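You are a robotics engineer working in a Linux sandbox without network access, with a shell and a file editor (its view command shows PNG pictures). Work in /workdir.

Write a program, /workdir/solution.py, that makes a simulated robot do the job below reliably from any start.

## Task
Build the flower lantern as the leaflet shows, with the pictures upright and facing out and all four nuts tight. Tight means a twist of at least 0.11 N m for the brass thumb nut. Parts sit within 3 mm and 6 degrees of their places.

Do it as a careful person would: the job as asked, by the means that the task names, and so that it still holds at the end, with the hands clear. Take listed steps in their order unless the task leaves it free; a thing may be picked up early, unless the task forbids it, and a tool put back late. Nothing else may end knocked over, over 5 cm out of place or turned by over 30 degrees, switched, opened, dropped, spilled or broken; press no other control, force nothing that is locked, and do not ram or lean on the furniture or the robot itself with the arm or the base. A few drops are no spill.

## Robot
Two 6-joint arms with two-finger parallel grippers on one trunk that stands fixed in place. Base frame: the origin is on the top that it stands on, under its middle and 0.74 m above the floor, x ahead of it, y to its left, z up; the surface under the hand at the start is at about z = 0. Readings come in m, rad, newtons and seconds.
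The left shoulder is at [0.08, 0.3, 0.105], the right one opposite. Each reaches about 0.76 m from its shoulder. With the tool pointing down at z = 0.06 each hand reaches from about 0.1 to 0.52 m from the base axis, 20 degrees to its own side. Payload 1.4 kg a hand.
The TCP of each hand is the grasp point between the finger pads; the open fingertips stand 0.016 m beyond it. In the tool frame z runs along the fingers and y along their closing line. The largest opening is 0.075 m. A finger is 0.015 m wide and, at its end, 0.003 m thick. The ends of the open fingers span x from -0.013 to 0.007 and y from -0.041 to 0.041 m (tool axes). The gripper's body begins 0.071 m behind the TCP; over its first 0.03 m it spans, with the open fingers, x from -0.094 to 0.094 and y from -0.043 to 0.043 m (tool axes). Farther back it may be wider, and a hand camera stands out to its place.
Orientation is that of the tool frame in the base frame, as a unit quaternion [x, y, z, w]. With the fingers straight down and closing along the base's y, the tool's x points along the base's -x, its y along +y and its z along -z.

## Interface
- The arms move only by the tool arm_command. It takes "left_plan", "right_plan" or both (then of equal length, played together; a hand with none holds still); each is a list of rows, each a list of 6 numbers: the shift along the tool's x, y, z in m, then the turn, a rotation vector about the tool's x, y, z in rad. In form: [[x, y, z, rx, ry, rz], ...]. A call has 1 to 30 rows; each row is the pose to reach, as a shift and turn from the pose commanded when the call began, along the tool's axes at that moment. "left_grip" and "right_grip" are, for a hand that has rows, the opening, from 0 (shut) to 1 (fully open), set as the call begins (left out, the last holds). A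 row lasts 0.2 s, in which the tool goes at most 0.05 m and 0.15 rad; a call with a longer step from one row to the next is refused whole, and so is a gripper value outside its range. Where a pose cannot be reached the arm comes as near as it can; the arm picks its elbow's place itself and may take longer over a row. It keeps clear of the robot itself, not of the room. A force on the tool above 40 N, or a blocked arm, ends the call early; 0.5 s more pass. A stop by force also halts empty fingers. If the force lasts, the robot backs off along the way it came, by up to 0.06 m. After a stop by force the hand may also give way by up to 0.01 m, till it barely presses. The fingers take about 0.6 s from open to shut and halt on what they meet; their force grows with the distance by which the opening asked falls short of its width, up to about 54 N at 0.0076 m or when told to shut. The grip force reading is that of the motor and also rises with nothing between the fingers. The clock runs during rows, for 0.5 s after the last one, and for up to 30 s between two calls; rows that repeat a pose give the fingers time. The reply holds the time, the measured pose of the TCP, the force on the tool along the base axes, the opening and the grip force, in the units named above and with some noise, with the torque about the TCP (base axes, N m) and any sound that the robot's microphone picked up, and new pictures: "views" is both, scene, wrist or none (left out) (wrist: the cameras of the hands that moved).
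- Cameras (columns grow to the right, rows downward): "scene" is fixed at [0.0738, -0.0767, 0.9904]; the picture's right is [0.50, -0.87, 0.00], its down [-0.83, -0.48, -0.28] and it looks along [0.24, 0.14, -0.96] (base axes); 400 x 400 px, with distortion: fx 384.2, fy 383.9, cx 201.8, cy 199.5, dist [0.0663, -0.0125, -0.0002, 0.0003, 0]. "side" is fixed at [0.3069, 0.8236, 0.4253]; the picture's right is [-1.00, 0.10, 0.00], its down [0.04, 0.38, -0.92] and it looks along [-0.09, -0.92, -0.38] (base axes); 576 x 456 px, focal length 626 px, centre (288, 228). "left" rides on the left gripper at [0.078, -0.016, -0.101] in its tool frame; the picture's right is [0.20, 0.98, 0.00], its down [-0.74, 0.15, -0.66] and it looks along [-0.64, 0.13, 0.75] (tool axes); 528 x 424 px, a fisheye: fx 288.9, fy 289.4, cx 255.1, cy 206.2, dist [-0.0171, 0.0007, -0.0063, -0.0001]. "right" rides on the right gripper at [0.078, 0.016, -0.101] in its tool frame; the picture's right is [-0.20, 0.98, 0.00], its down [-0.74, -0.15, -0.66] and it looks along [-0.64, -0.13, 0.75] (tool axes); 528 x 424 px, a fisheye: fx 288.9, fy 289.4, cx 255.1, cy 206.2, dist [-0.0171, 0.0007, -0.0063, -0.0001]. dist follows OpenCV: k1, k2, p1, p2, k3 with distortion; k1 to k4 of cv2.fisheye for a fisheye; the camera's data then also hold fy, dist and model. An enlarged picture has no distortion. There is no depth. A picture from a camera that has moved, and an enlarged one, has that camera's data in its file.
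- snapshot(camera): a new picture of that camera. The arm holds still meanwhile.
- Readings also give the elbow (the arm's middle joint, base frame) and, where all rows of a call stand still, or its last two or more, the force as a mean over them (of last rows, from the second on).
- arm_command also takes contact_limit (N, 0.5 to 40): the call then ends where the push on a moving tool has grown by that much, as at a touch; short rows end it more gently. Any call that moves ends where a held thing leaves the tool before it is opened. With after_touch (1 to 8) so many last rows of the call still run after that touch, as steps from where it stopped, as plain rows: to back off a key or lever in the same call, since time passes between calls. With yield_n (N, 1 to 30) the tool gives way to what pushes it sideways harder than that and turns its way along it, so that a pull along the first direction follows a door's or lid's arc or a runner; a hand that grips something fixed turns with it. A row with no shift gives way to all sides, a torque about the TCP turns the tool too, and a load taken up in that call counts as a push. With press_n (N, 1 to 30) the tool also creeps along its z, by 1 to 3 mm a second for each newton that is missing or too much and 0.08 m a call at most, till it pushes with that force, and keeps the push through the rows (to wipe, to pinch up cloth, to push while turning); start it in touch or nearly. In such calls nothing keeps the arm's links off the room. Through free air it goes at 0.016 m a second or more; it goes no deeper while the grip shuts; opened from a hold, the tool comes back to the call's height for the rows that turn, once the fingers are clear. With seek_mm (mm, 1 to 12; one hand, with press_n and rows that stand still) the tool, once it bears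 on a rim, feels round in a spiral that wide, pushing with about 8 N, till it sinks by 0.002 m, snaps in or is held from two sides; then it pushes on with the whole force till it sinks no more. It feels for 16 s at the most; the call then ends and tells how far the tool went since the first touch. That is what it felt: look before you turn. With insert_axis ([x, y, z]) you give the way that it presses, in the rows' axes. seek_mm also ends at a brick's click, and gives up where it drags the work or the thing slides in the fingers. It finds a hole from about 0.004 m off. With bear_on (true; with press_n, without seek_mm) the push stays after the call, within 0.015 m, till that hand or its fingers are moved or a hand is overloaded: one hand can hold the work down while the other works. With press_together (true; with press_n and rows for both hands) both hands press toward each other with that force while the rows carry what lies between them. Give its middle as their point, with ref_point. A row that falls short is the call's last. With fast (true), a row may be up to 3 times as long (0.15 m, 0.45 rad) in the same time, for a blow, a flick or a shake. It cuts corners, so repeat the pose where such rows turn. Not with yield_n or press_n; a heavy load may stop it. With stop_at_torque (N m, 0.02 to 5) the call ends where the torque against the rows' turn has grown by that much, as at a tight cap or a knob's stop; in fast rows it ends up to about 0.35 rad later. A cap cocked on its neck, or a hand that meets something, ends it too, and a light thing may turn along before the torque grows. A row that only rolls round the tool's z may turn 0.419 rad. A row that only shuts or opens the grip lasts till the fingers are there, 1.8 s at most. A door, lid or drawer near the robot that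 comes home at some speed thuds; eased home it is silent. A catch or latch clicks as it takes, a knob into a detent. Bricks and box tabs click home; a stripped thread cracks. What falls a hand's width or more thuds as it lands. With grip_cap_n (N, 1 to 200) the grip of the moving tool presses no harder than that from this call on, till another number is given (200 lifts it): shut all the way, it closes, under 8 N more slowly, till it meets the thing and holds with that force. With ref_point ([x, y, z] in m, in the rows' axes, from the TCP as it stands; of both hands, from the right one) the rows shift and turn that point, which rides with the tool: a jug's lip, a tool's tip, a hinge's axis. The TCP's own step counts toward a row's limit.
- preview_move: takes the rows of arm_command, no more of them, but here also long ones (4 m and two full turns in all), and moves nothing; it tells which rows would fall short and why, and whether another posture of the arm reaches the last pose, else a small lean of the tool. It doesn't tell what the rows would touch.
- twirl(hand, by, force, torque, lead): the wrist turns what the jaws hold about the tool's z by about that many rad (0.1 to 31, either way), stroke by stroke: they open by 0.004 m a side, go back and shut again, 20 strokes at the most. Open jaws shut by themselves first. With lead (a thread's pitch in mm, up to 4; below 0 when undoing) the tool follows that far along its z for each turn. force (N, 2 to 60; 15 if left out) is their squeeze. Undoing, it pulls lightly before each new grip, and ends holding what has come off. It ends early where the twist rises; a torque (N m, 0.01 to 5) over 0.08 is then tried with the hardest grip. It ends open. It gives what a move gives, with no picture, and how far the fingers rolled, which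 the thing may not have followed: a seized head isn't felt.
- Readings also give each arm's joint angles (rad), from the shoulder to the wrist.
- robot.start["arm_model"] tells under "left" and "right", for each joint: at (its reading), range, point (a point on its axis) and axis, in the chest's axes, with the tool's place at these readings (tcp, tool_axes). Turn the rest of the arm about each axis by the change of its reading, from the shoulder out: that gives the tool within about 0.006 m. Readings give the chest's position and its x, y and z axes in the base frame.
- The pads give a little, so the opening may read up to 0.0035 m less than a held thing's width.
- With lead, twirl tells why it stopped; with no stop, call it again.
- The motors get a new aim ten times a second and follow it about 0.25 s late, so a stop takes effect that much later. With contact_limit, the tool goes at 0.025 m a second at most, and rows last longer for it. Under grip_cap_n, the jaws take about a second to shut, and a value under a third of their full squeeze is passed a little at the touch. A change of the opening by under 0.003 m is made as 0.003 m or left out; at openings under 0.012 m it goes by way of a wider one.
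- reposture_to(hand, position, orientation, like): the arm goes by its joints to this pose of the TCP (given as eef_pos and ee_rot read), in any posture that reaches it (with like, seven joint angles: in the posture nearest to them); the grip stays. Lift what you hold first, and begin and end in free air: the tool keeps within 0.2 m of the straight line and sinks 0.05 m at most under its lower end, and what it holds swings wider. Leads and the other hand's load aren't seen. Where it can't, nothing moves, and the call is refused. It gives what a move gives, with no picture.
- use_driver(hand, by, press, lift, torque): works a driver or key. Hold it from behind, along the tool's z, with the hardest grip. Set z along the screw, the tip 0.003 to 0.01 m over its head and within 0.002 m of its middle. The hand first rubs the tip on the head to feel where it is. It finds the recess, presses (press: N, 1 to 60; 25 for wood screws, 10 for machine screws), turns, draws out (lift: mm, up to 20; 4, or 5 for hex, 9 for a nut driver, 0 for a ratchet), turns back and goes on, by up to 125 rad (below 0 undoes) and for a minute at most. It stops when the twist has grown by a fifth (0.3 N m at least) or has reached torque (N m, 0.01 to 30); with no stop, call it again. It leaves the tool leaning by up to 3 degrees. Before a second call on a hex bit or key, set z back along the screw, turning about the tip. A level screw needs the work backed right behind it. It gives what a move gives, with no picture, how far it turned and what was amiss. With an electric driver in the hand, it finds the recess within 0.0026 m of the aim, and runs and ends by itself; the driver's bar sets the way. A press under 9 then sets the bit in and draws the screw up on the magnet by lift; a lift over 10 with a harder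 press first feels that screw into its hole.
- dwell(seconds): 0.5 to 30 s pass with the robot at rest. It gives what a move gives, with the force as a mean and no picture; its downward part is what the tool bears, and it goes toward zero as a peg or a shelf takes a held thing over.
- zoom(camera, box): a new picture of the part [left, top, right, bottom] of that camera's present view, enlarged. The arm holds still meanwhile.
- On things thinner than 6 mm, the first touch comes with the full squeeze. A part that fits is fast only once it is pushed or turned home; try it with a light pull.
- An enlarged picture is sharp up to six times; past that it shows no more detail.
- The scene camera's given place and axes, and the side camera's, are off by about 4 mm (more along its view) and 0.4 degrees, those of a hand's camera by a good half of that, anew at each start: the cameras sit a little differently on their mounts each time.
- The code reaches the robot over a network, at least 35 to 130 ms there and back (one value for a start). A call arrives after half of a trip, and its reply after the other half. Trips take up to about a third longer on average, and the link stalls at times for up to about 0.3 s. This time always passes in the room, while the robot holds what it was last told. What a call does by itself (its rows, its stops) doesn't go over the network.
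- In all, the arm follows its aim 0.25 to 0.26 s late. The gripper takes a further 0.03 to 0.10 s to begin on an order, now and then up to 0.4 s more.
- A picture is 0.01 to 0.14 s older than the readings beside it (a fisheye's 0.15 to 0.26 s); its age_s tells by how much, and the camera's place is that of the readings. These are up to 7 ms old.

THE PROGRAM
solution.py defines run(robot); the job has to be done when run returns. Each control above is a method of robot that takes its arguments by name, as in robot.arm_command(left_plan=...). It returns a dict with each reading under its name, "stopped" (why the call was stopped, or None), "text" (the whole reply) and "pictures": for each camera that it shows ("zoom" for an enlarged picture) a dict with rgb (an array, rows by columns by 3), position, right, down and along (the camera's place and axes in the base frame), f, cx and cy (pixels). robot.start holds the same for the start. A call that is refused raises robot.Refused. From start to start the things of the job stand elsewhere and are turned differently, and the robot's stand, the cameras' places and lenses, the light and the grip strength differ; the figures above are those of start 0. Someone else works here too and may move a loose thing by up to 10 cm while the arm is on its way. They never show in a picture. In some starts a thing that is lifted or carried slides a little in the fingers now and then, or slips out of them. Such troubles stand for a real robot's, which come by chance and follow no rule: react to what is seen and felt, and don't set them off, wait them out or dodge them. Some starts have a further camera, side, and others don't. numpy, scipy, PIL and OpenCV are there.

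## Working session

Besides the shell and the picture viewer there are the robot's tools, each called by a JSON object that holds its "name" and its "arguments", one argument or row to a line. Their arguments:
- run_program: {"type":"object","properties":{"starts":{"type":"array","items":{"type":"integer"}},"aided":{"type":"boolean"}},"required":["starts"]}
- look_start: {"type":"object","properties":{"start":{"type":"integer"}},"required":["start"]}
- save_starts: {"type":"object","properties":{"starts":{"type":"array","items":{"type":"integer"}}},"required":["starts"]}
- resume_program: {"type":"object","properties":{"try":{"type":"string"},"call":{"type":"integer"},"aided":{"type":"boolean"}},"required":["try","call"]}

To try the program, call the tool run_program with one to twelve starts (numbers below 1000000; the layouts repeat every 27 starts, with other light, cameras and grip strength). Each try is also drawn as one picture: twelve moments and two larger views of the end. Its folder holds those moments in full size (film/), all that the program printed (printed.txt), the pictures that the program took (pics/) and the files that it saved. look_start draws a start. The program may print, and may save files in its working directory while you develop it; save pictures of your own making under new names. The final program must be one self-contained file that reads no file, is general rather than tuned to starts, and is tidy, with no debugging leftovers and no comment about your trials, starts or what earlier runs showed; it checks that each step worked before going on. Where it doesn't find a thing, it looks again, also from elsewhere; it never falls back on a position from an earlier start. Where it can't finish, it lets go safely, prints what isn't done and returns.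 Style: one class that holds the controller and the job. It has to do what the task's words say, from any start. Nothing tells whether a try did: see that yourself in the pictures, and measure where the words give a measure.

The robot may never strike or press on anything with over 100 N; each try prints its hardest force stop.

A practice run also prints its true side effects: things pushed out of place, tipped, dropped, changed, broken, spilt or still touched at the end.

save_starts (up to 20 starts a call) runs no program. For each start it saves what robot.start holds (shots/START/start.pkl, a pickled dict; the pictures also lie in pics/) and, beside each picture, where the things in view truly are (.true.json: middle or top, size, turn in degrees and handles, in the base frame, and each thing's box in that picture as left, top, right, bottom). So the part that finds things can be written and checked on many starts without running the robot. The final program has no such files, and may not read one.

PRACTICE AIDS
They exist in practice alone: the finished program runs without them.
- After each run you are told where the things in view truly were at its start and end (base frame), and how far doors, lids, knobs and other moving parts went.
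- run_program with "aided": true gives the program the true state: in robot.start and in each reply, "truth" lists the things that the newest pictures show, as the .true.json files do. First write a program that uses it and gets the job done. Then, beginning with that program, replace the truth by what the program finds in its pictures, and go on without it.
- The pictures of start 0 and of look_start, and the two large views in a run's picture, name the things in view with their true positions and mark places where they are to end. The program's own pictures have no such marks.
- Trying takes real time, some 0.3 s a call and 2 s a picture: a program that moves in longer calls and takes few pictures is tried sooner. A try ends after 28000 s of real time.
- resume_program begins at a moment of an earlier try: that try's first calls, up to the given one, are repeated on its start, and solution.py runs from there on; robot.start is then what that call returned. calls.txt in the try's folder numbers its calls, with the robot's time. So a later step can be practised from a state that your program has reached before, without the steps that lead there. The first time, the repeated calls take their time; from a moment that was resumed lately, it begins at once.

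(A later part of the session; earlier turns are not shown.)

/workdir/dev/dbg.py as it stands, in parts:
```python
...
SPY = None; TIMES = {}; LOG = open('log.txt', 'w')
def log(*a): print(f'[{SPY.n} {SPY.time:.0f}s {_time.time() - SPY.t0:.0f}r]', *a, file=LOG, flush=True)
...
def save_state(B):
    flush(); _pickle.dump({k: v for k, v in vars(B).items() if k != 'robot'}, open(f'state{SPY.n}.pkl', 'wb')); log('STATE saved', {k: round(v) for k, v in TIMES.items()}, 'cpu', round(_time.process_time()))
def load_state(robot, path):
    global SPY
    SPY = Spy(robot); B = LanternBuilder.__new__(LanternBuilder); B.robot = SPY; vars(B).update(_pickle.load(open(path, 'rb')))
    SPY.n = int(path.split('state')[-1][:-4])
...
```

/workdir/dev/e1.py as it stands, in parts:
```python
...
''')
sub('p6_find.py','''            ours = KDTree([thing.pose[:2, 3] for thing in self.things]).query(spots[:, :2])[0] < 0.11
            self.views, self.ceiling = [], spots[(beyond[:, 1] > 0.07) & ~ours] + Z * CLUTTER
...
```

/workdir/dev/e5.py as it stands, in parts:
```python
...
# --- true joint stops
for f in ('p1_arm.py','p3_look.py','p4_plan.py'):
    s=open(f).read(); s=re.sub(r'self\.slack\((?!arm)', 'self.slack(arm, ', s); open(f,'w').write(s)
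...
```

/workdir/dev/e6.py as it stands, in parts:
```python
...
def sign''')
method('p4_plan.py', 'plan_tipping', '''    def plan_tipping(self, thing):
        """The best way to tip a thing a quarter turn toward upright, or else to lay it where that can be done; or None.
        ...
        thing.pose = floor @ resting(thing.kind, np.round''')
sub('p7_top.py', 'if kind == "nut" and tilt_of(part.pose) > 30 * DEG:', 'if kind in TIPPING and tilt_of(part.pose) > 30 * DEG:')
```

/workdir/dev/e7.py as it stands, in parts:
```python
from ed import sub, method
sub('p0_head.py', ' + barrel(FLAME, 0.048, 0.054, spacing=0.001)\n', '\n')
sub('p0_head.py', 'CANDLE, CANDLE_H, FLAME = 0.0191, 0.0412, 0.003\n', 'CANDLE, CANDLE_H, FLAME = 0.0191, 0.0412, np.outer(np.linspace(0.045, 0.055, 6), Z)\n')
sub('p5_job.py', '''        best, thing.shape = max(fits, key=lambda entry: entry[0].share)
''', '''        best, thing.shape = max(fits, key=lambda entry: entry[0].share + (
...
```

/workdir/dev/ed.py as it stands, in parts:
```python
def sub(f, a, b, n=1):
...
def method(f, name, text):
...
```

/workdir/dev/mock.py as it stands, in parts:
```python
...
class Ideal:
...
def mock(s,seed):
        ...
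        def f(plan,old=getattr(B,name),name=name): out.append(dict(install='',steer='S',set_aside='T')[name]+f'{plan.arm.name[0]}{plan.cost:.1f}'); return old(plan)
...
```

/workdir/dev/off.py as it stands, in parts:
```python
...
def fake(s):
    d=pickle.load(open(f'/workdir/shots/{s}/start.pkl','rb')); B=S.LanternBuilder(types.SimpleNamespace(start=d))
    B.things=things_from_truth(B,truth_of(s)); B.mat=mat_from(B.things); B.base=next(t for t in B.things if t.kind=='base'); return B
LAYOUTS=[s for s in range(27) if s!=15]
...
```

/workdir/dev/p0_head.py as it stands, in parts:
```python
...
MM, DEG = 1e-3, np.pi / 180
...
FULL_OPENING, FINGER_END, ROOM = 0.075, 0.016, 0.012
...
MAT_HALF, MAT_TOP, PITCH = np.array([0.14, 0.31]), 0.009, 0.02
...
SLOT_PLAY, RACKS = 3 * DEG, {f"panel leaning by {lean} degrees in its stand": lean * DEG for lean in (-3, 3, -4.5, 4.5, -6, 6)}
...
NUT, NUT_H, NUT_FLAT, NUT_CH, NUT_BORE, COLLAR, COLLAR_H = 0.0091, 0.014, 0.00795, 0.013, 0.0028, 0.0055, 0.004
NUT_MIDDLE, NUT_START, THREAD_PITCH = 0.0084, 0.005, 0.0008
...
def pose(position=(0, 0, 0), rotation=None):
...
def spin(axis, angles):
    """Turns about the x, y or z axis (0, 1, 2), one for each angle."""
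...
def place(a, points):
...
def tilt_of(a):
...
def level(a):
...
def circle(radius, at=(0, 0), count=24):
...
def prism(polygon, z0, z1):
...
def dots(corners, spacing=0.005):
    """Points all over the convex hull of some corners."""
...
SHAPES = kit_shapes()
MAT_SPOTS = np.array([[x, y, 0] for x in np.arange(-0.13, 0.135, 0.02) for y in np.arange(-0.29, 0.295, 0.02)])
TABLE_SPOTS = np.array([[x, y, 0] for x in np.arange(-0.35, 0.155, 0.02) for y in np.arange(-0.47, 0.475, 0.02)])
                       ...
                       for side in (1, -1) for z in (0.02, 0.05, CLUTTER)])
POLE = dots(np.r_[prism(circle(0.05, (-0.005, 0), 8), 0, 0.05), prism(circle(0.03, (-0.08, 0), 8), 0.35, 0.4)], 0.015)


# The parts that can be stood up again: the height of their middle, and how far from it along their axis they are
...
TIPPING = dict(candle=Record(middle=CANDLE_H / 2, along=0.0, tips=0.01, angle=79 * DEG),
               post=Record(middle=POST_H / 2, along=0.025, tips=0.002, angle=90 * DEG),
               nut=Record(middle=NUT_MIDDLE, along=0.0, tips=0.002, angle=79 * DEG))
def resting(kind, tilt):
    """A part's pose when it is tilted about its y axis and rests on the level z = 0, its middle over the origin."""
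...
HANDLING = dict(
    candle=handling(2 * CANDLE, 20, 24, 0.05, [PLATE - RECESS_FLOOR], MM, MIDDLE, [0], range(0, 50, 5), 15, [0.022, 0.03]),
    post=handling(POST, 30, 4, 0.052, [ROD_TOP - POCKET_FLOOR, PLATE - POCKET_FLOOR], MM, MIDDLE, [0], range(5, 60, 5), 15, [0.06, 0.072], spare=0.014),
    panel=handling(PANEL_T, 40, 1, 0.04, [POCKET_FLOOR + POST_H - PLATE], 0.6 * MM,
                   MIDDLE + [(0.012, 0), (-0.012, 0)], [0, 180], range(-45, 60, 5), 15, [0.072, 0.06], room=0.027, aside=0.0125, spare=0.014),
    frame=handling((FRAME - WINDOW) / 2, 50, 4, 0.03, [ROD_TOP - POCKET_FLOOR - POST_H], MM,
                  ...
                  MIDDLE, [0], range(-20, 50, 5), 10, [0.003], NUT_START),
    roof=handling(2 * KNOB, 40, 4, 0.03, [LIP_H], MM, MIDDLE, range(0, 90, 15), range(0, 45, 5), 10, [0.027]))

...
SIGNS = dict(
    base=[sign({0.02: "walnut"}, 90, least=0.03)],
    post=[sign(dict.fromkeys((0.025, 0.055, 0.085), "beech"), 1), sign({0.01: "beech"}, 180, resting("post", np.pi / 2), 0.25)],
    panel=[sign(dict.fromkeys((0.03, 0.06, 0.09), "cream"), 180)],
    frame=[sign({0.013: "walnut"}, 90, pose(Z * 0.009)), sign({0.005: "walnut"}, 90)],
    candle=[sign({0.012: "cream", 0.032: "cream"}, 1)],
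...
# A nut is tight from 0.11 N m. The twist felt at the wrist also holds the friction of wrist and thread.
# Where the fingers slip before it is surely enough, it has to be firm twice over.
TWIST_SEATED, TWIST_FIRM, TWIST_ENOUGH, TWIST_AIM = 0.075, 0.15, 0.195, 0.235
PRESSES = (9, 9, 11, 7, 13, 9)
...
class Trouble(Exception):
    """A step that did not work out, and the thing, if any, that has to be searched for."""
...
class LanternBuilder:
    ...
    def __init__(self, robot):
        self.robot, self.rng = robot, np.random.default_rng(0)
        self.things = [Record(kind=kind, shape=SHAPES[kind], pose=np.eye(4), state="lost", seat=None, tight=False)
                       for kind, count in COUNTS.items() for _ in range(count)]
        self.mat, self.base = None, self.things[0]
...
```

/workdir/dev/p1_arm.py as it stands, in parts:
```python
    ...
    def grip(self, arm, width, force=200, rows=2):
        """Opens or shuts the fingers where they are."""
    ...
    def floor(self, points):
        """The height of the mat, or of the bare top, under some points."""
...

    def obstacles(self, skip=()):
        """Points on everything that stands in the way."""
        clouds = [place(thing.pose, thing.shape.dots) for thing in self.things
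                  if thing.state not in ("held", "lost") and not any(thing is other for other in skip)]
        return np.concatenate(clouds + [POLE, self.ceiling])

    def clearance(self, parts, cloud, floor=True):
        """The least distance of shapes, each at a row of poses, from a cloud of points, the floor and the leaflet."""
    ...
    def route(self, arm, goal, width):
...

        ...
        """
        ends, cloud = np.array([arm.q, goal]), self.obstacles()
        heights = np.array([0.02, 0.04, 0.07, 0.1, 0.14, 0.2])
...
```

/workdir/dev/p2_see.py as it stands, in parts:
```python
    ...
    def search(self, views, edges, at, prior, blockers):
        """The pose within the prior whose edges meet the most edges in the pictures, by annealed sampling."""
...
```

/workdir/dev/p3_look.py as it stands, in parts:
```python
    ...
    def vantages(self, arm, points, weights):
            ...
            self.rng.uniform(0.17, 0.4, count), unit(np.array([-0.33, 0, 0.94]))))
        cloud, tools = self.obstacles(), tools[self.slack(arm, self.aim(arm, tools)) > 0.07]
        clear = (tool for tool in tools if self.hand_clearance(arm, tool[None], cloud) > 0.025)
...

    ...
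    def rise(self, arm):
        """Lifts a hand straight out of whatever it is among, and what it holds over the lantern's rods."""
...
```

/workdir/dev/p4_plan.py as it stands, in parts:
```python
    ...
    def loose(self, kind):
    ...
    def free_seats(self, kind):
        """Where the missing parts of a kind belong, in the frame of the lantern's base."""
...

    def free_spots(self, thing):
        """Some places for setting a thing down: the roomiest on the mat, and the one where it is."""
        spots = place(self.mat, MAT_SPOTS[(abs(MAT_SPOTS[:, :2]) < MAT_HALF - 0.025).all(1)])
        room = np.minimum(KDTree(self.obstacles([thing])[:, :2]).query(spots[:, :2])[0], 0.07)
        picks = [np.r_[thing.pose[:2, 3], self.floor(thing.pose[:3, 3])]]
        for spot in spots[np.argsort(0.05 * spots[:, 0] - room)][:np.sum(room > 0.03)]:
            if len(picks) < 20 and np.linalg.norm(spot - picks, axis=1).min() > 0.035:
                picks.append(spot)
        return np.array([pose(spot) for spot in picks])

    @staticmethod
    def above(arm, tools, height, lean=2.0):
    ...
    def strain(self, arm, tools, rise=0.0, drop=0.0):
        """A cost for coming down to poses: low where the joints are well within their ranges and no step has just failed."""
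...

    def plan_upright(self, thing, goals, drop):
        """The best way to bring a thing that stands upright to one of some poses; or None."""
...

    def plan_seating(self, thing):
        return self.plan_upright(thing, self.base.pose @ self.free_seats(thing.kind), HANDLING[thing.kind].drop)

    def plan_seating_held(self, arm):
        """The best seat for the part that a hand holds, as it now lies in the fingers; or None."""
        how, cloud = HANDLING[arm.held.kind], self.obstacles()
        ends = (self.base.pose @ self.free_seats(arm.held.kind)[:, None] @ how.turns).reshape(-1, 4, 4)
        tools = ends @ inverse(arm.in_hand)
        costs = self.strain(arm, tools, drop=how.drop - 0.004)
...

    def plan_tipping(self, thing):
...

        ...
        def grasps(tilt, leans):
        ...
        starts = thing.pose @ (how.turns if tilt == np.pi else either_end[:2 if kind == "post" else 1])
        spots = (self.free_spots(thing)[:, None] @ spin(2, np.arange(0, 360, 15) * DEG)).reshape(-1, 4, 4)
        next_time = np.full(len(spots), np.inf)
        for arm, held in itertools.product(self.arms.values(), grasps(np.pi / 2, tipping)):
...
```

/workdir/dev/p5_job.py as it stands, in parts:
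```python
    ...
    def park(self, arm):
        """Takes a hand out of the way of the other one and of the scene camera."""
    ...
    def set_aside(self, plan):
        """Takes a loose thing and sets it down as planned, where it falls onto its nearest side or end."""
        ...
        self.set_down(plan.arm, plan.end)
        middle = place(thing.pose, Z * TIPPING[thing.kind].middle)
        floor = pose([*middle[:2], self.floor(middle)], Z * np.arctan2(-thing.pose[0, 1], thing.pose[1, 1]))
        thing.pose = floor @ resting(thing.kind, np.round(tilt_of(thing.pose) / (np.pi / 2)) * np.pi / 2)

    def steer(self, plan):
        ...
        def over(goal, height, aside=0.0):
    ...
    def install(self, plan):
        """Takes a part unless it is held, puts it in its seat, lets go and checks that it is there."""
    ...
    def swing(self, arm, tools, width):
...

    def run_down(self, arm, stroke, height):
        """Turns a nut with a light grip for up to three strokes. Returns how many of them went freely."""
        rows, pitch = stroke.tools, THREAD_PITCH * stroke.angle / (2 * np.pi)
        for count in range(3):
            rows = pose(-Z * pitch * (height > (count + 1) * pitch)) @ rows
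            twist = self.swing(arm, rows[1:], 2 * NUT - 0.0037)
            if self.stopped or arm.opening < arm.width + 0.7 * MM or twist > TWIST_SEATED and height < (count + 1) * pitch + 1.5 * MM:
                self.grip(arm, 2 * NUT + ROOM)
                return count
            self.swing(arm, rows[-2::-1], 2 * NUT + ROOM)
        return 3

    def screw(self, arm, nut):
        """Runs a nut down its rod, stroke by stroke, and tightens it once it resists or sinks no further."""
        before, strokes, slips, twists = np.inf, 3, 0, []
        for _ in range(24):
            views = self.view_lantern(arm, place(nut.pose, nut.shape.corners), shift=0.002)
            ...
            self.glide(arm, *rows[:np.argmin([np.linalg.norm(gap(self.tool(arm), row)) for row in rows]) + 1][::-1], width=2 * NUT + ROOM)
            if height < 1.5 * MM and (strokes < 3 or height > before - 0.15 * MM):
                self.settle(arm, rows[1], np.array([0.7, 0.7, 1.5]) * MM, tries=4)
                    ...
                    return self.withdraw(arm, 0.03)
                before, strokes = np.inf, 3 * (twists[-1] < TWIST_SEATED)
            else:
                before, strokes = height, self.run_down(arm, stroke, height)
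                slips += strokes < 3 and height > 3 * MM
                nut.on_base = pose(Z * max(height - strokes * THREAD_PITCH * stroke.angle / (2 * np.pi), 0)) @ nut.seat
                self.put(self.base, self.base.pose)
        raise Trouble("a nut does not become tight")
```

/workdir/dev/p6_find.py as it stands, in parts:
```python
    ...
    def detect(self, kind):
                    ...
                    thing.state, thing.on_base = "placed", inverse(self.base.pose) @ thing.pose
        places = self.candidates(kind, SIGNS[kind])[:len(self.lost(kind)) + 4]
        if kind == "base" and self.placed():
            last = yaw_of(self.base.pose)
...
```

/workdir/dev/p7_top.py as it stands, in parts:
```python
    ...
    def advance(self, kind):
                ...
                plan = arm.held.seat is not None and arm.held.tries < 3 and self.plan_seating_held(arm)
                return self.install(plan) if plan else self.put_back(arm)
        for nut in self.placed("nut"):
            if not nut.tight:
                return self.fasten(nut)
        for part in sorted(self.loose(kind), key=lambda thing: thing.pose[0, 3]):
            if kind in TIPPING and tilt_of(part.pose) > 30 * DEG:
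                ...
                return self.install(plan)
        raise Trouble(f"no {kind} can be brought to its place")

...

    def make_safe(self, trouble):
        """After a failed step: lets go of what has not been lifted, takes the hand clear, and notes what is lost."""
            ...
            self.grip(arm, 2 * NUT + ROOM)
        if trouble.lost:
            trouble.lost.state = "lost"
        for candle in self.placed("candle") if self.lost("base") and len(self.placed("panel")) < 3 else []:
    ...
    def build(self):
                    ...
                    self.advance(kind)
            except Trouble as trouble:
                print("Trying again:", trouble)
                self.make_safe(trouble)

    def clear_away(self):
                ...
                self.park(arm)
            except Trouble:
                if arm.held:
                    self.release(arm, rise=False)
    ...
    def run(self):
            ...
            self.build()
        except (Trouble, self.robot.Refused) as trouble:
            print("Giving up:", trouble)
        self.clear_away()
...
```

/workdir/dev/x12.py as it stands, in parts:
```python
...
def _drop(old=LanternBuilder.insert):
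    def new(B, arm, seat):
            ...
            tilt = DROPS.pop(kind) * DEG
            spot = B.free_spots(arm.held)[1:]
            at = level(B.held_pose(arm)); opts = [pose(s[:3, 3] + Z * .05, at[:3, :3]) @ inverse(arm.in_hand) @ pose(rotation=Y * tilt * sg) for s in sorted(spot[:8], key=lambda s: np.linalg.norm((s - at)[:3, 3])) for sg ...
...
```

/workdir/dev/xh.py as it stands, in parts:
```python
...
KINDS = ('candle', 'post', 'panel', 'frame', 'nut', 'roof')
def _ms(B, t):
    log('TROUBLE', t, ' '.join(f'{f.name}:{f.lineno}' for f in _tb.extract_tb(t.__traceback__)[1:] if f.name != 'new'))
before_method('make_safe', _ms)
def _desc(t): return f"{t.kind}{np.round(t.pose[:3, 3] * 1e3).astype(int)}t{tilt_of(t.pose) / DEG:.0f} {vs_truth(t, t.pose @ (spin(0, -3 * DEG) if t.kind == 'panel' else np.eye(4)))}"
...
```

```bash
cd /workdir/dev && cat > e8.py <<'EOF'
from ed import sub, method
sub('p6_find.py', '''        places = self.candidates(kind, SIGNS[kind])[:len(self.lost(kind)) + 4]
''', '''        signs = SIGNS[kind][:1 if self.lost("panel") else None]  # an unknown stand looks like a lying post
        places = self.candidates(kind, signs)[:len(self.lost(kind)) + 4]
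''')
sub('p7_top.py', '''raise Trouble(f"no {kind} can be brought to its place")''', '''raise Trouble(f"no {kind} can be brought to its place", *self.loose(kind)[-1:])''')
sub('p0_head.py', '''circle(0.03, (-0.08, 0), 8), 0.35, 0.4)], 0.015)
''', '''circle(0.03, (-0.08, 0), 8), 0.35, 0.4)], 0.015)
PARKED_ARM = dots(np.r_[prism(circle(0.06, (0.065, 0.31), 8), 0, 0.1), prism(circle(0.06, (0.02, 0.2), 8), 0.29, 0.4)], 0.02)
''')
sub('p1_arm.py', '''    def obstacles(self, skip=()):
        """Points on everything that stands in the way."""
''', '''    def obstacles(self, skip=(), arm=None):
        """Points on everything that stands in the way; for an arm, also on the other one, which is parked."""
''')
sub('p1_arm.py', '''clouds + [POLE, self.ceiling])''', '''clouds + [POLE, self.ceiling] + ([PARKED_ARM * [1, -arm.side, 1]] if arm else []))''')
sub('p1_arm.py', '''np.array([arm.q, goal]), self.obstacles()''', '''np.array([arm.q, goal]), self.obstacles(arm=arm)''')
sub('p3_look.py', '''cloud, tools = self.obstacles(), tools''', '''cloud, tools = self.obstacles(arm=arm), tools''')
method('p5_job.py', 'run_down', '''    def run_down(self, arm, stroke, height):
        """Turns a nut with a light grip for up to three strokes. Returns how high it should be then, and whether it went freely."""
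        rows, pitch = stroke.tools, THREAD_PITCH * stroke.angle / (2 * np.pi)
        for _ in range(np.clip(round(max(height, 0.5 * MM) / pitch), 1, 3)):
            rows = pose(-Z * min(pitch, height)) @ rows
            twist = self.swing(arm, rows[1:], 2 * NUT - 0.0037)
            if self.stopped or arm.opening < arm.width + 0.7 * MM or twist > TWIST_SEATED and height < pitch + 1.5 * MM:
                self.grip(arm, 2 * NUT + ROOM)
                return height, False
            self.swing(arm, rows[-2::-1], 2 * NUT + ROOM)
            height = max(height - pitch, 0.0)
        return height, True
''')
sub('p5_job.py', '''        before, strokes, slips, twists = np.inf, 3, 0, []
        for _ in range(24):''', '''        before, free, slips, twists = np.inf, True, 0, []
        for _ in range(30):''')
sub('p5_job.py', '''(strokes < 3 or height > before - 0.15 * MM)''', '''(not free or height > before - 0.15 * MM)''')
sub('p5_job.py', '''before, strokes = np.inf, 3 * (twists[-1] < TWIST_SEATED)''', '''before, free = np.inf, twists[-1] < TWIST_SEATED''')
sub('p5_job.py', '''                before, strokes = height, self.run_down(arm, stroke, height)
                slips += strokes < 3 and height > 3 * MM
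                nut.on_base = pose(Z * max(height - strokes * THREAD_PITCH * stroke.angle / (2 * np.pi), 0)) @ nut.seat
''', '''                before, (height, free) = height, self.run_down(arm, stroke, height)
                slips += not free and height > 3 * MM
                nut.on_base = pose(Z * height) @ nut.seat
''')
EOF
python3 e8.py; ./mk.sh xh.py x9.py; cat > t43.py <<'EOF'
"how often is there no plan after a thing is moved by up to 10 cm"
from mock import *
import copy
def trial(s,seed):
    B,R=mock(s,seed*100+s); rng=np.random.default_rng(seed*1000+s)
    B.unseen=np.ones(len(TABLE_SPOTS)); B.keep=lambda *a:0
    for t in B.things:
        t.seat=None
        if t.kind=='panel': t.pose=level(t.pose); t.shape=SHAPES[list(RACKS)[0]]
    B.things=[t for t in B.things if t.kind!='stand']
    B.relocate=lambda *a,**k: True
    B.ceiling=B.clutter()
    for a in B.arms.values(): B.rise(a)
    for a in B.arms.values(): B.park(a)
    last=None; out=[]; k=0
    while B.undone():
        kind=B.undone()[0]
        if kind!=last:
            k=0; last=kind
            if kind in('candle','nut','roof','frame'):
                t=B.loose(kind)[rng.integers(len(B.loose(kind)))]; cloud=B.obstacles([t])
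                for _ in range(300):
                    a=rng.uniform(0,2*np.pi); d=rng.uniform(.03,.1); at=pose([d*np.cos(a),d*np.sin(a),0])@t.pose
                    c=place(at,t.shape.corners); f=B.floor(c)
                    if np.ptp(f)>0 or tilt_of(at)>.05 and tilt_of(at)<1: continue
                    at[2,3]+=f[0]-c[:,2].min()
                    if B.clearance([(t.shape,at[None])],cloud,floor=False)>.01: t.pose=at; out.append(f'{kind}{(at[:2,3]*1e3).round()}'); break
        try: B.advance(kind); k+=1; assert k<20
        except Exception as e:
            out.append('FAIL '+repr(e)); break
    print(s,seed,' '.join(out),flush=True)
for s in LAYOUTS[int(sys.argv[1])::2]: trial(s,int(sys.argv[2]))
EOF
(python3 t43.py 0 1 > o0.txt 2>&1 & python3 t43.py 1 1 > o1.txt 2>&1; wait); cat o0.txt o1.txt | cut -c1-200
```

```text
0 1 candle[213. -63.] nut[ 323. -152.] roof[ 137. -118.]
2 1 candle[ 442. -237.] nut[269. -32.] roof[ 289. -122.]
4 1 candle[ 445. -164.] nut[376. 155.] roof[ 282. -140.]
6 1 candle[ 434. -166.] nut[372. -71.] roof[ 303. -109.]
8 1 candle[ 449. -514.] nut[ 329. -387.] roof[ 304. -494.]
10 1 candle[ 427. -590.] nut[ 461. -226.] roof[ 296. -444.]
12 1 candle[ 412. -173.] nut[ 59. -59.] roof[ 244. -100.]
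14 1 candle[ 426. -508.] nut[ 304. -321.] roof[ 282. -448.]
17 1 candle[ 397. -187.] nut[297.  31.] roof[110. -33.]
19 1 candle[ 331. -158.] nut[243.  29.] roof[ 315. -154.]
21 1 candle[ 410. -497.] nut[ 426. -180.] roof[ 279. -492.]
23 1 candle[ 441. -511.] nut[ 337. -368.] roof[ 166. -478.]
25 1 candle[422. 121.] nut[229. -38.] roof[  66. -134.]
1 1 candle[ 443. -532.] nut[ 378. -427.] roof[ 102. -549.]
3 1 candle[ 268. -176.] nut[189. -62.] roof[  91. -114.]
5 1 candle[411.  66.] nut[291.  12.] roof[ 225. -126.]
7 1 candle[ 347. -161.] nut[309.  16.] roof[ 228. -138.]
9 1 candle[ 438. -526.] nut[ 326. -327.] roof[ 306. -492.]
11 1 candle[ 428. -434.] nut[ 217. -217.] roof[ 188. -408.]
13 1 candle[ 366. -532.] nut[ 403. -512.] roof[ 176. -544.]
16 1 candle[ 303. -569.] nut[ 137. -643.] roof[ 196. -674.]
18 1 candle[ 388. -191.] nut[ 245. -259.] roof[ 128. -117.]
20 1 candle[478.  93.] nut[ 346. -166.] roof[ 124. -110.]
22 1 candle[ 401. -421.] nut[ 244. -251.] roof[ 177. -361.] FAIL Trouble('no roof can be brought to its place')
24 1 candle[ 312. -353.] nut[ 261. -262.] roof[ 310. -363.]
26 1 candle[ 371. -531.] nut[ 256. -414.] roof[ 186. -573.]
```

```bash
cd /workdir/dev && cat > t44.py <<'EOF'
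from off import *
B=fake(22); how=HANDLING['roof']; p=B.loose('roof')[0]
B.things=[t for t in B.things if t.kind in('roof',)]
B.ceiling=np.zeros((0,3))
for kind in ('roof','candle','nut'):
    how=HANDLING[kind]
    print(kind)
    for y in np.arange(-.7,.01,.04):
        row=''
        for x in np.arange(0,.66,.02):
            st=pose([x,y,.005],Z*.3)@how.turns
            c=min(B.strain(arm,st@how.grasps[:,None],how.rise).min() for arm in B.arms.values())
            row+='.' if np.isfinite(c) else '#'
        print(f'{y:5.2f}',row)
EOF
python3 t44.py | awk '{a[NR]=$0} END{n=NR/3; for(i=1;i<=n;i++) printf "%-42s %-42s %s\n", a[i],a[i+n],a[i+2*n]}'
```

```text
roof                                       candle                                     nut
-0.70 ............................#####    -0.70 ..............................###    -0.70 ..............................###
-0.66 ..............................###    -0.66 ...............................##    -0.66 ...............................##
-0.62 ...............................##    -0.62 ................................#    -0.62 .................................
-0.58 ................................#    -0.58 .................................    -0.58 .................................
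-0.54 .................................    -0.54 .................................    -0.54 .................................
-0.50 .................................    -0.50 .................................    -0.50 .................................
-0.46 .................................    -0.46 .................................    -0.46 .................................
-0.42 .#####...........................    -0.42 .#####...........................    -0.42 .................................
-0.38 #########........................    -0.38 #########........................    -0.38 #######..........................
-0.34 ##########.......................    -0.34 .................................    -0.34 .................................
-0.30 .................................    -0.30 .................................    -0.30 .................................
-0.26 .................................    -0.26 .................................    -0.26 .................................
-0.22 .................................    -0.22 .................................    -0.22 .................................
-0.18 .................................    -0.18 .................................    -0.18 .................................
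-0.14 .................................    -0.14 .................................    -0.14 .................................
-0.10 .................................    -0.10 .................................    -0.10 .................................
-0.06 .................................    -0.06 .................................    -0.06 .................................
-0.02 ................................#    -0.02 .................................    -0.02 .................................
```

```bash
cd /workdir/runs && cat > ../dev/slides.py <<'EOF'
import re,sys,glob,numpy as np
for d in sorted(sum((glob.glob(f'/workdir/runs/{a}_start*') for a in sys.argv[1:]),[])):
    out=[]; last=0; kind=''
    for l in open(d+'/log.txt'):
        m=re.search(r'== (\w+) (\w+)',l)
        if m: kind=m.group(2); last=np.zeros(3)
        m=re.search(r'^\[(\d+).*HELD \[([^\]]*)\]mm \[([^\]]*)\]',l)
        if m:
            v=np.array(m.group(2).split(),float); a=np.array(m.group(3).split(),float)
            if np.linalg.norm(v-last)>2.5: out.append(f'{m.group(1)}:{kind}{v.round()}{a.round()}')
            last=v
    print(d[14:],' '.join(out))
EOF
python3 ../dev/slides.py 030 033 034
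```

```text
030_start136 
030_start141 345:panel[3. 0. 7.][-0. -0.  0.]
030_start145 222:panel[ 4. -0. -7.][ 0. -4. -0.] 261:panel[ 4. -0. -3.][ 0. -4. -0.] 269:panel[13. -0. -5.][ 0.  3. -0.] 272:panel[ 4. -0.  3.][ 0. -4. -0.] 319:panel[ 4. -0.  3.][ 0. -4.  0.] 322:panel[ 4. -0. -5.][ 0. -6.  0.] 369:panel[ 5. -0.  9.][ 0.  2. -0.]
030_start148 296:panel[1. 0. 3.][-0. -0.  0.] 333:panel[ 2. -0.  5.][ 0. -0. -0.]
030_start149 
030_start155 138:post[12.  0. 17.][-0.  2.  0.] 151:post[21.  0. 12.][-0.  9.  0.] 203:post[18.  0. 14.][-0.  7.  0.] 348:post[15.  0. 15.][-0.  5.  0.] 481:panel[2. 0. 5.][-0. -0.  0.]
033_start162 
033_start170 175:candle[0. 0. 3.][-0. -3.  0.]
033_start184 314:post[ 5. -0.  9.][ 0.  1. -0.]
034_start145 228:panel[ 2. -0.  6.][-0. -0. -0.]
034_start149 
034_start163 
034_start168 
034_start170 328:panel[2. 0. 4.][-0.  0.  0.] 389:panel[4. 0. 7.][-0.  1.  0.]
034_start189 
```

```bash
cd /workdir/dev && cat > e9.py <<'EOF'
from ed import sub, method
method('p4_plan.py', 'free_spots', '''    def free_spots(self, thing):
        """Some poses for setting a thing down, each in many turns: where it is, and the roomiest places on the mat."""
        radius = np.linalg.norm(thing.shape.corners[:, :2], axis=1).max()
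        spots = place(self.mat, MAT_SPOTS[(abs(MAT_SPOTS[:, :2]) < MAT_HALF - radius - 0.015).all(1)])
        room = np.minimum(KDTree(self.obstacles([thing])[:, :2]).query(spots[:, :2])[0] - radius, 0.06)
        picks = [np.r_[thing.pose[:2, 3], self.floor(thing.pose[:3, 3])]]
        for spot in spots[np.argsort(0.05 * spots[:, 0] - room)][:np.sum(room > 0.02)]:
            if len(picks) < 20 and np.linalg.norm(spot - picks, axis=1).min() > 0.035:
                picks.append(spot)
        return np.concatenate([pose(spot) @ spin(2, np.arange(0, 360, 15) * DEG) for spot in picks])
''')
sub('p4_plan.py', '''        spots = (self.free_spots(thing)[:, None] @ spin(2, np.arange(0, 360, 15) * DEG)).reshape(-1, 4, 4)
''', '''        spots = self.free_spots(thing)
''')
method('p4_plan.py', 'plan_upright', '''    def seatings(self, kind):
        """All poses in which a part of a kind fits into a free seat."""
        return (self.base.pose @ self.free_seats(kind)[:, None] @ HANDLING[kind].turns).reshape(-1, 4, 4)

    def plan_seating(self, thing):
        """The best way to bring a thing that stands upright to a seat; or None."""
        how, ends = HANDLING[thing.kind], self.seatings(thing.kind)
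        starts = thing.pose @ how.turns
        plan = self.plan(thing, starts, ends, how.drop, how.grasps, how.costs)
        if thing.kind == "nut" and (not plan or plan.cost > 3.5):
            askew = [pose(Z * (NUT_MIDDLE + MM), X * angle * DEG) @ pose(-Z * NUT_MIDDLE) for angle in (0, 7, -7, 14, -14)]
            plan = self.plan(thing, np.concatenate([starts @ tilt for tilt in askew]), ends, how.drop, how.grasps, how.costs,
                             np.repeat([0, 0.7, 0.7, 1.6, 1.6], len(starts)))
        return plan

    def plan_relay(self, thing):
        """The best way to move a thing that stands upright to a place from which it can be brought to a seat; or None."""
        how, spots, ends = HANDLING[thing.kind], self.free_spots(thing)[24:], self.seatings(thing.kind)
        next_time = np.min([self.strain(arm, spots @ how.grasps[:, None], how.rise)
                            + self.strain(arm, ends @ how.grasps[:, None], drop=how.drop).min(1, keepdims=True)
                            for arm in self.arms.values()], axis=(0, 1))
        return self.plan(thing, thing.pose @ how.turns, spots, 0.03, how.grasps, how.costs, end_costs=next_time)
''')
sub('p4_plan.py', '''    def plan_seating(self, thing):
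        return self.plan_upright(thing, self.base.pose @ self.free_seats(thing.kind), HANDLING[thing.kind].drop)

''', '')
sub('p4_plan.py', '''        how, cloud = HANDLING[arm.held.kind], self.obstacles()
        ends = (self.base.pose @ self.free_seats(arm.held.kind)[:, None] @ how.turns).reshape(-1, 4, 4)
''', '''        how, cloud, ends = HANDLING[arm.held.kind], self.obstacles(), self.seatings(arm.held.kind)
''')
sub('p5_job.py', '''        middle = place(thing.pose, Z * TIPPING[thing.kind].middle)
        floor = pose([*middle[:2], self.floor(middle)], Z * np.arctan2(-thing.pose[0, 1], thing.pose[1, 1]))
        thing.pose = floor @ resting(thing.kind, np.round(tilt_of(thing.pose) / (np.pi / 2)) * np.pi / 2)
''', '''        if thing.kind in TIPPING:
            middle = place(thing.pose, Z * TIPPING[thing.kind].middle)
            floor = pose([*middle[:2], self.floor(middle)], Z * np.arctan2(-thing.pose[0, 1], thing.pose[1, 1]))
            thing.pose = floor @ resting(thing.kind, np.round(tilt_of(thing.pose) / (np.pi / 2)) * np.pi / 2)
''')
sub('p7_top.py', '''                return self.install(plan)
        raise Trouble(f"no {kind}''', '''                return self.install(plan)
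        for part in self.loose(kind) * (kind != "panel"):
            if tilt_of(part.pose) < 30 * DEG and (plan := self.plan_relay(part)):
                return self.set_aside(plan)
        raise Trouble(f"no {kind}''')
sub('p0_head.py', 'MIDDLE, [0], range(0, 50, 5), 15, [0.022, 0.03]', 'MIDDLE, [0], range(-20, 50, 5), 15, [0.022, 0.03]')
sub('p0_head.py', 'MIDDLE, range(0, 90, 15), range(0, 45, 5), 10, [0.027]', 'MIDDLE, range(0, 90, 15), range(-20, 45, 5), 10, [0.027]')
sub('x12.py', 'spot = B.free_spots(arm.held)[1:]', 'spot = B.free_spots(arm.held)[24::24]')
EOF
python3 e9.py; ./mk.sh xh.py x9.py; sed -i 's/^for s in LAYOUTS.*/for s in ([int(a) for a in sys.argv[3:]] or LAYOUTS[int(sys.argv[1])::2]): trial(s,int(sys.argv[2]))/' t43.py; python3 t43.py 0 1 22;  (python3 t43.py 0 2 > o0.txt 2>&1 & python3 t43.py 1 2 > o1.txt 2>&1; wait); cat o0.txt o1.txt | grep -c .;  cat o0.txt o1.txt | grep -v "\]$"| cut -c1-200
```

```text
22 1 candle[ 401. -421.] nut[ 244. -251.] roof[ 177. -361.]
26
```

```bash
cd /workdir/dev && cat > e10.py <<'EOF'
from ed import sub, method
sub('p0_head.py', '''# Where the fingers slip before it is surely enough, it has to be firm twice over.
TWIST_SEATED, TWIST_FIRM, TWIST_ENOUGH, TWIST_AIM = 0.075, 0.15, 0.195, 0.235''', '''# Where the fingers slip before it is surely enough, it has to be firm twice over.
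TWIST_SEATED, TWIST_FIRM, TWIST_ENOUGH = 0.075, 0.15, 0.235''')
sub('p5_job.py', 'TWIST_AIM', 'TWIST_ENOUGH')
sub('p7_top.py', 'def make_safe(self, trouble):', 'def make_safe(self, lost):')
sub('p7_top.py', '''        if trouble.lost:
            trouble.lost.state = "lost"''', '''        if lost:
            lost.state = "lost"''')
sub('p7_top.py', '''            except Trouble as trouble:
                print("Trying again:", trouble)
                self.make_safe(trouble)''', '''            except self.failures as failure:
                print("Trying again:", failure)
                self.make_safe(getattr(failure, "lost", None))''')
sub('p7_top.py', '''            except Trouble:
                if arm.held:''', '''            except self.failures:
                if arm.held:''')
sub('p7_top.py', '''        except (Trouble, self.robot.Refused) as trouble:
            print("Giving up:", trouble)''', '''        except self.failures as failure:
            print("Giving up:", failure)''')
sub('p0_head.py', '''        self.robot, self.rng = robot, np.random.default_rng(0)
''', '''        self.robot, self.rng = robot, np.random.default_rng(0)
        self.failures = (Trouble, robot.Refused, ValueError)  # a fit or a search may have nothing to go on
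''')
sub('xh.py', '''def _ms(B, t):
''', '''def _ms(B, t):
    import sys; t = sys.exc_info()[1]
''')
sub('off.py', 'types.SimpleNamespace(start=d)', 'types.SimpleNamespace(start=d,Refused=KeyError)')
sub('dbg.py', "if k != 'robot'}", "if k not in ('robot', 'failures')}")
sub('dbg.py', "B.robot = SPY; vars(B)", "B.robot = SPY; B.failures = (Trouble, robot.Refused, ValueError); vars(B)")
EOF
python3 e10.py; ./mk.sh xh.py x9.py; SEED=6 python3 mock.py 3 11 | cut -c1-200
```

```text
 3 893s 450c 126l cpu17 can: r1.7 pos: r1.4 l2.1 l1.3 l1.4 pan: l1.6 l2.0 l2.0 l2.5 fra: l1.0 nut: l2.2 l3.9 l2.3 r3.9 roo: l0.7 r 39 34 32 26
11 911s 491c 123l cpu16 can: r1.7 pos: r1.1 r1.1 r1.2 r1.3 pan: r1.2 r2.8 Sr4.0 r1.4 r2.1 fra: r1.0 nut: r4.2 r2.5 r2.6 r3.8 roo: r0.9 r 41 35 35 28
```

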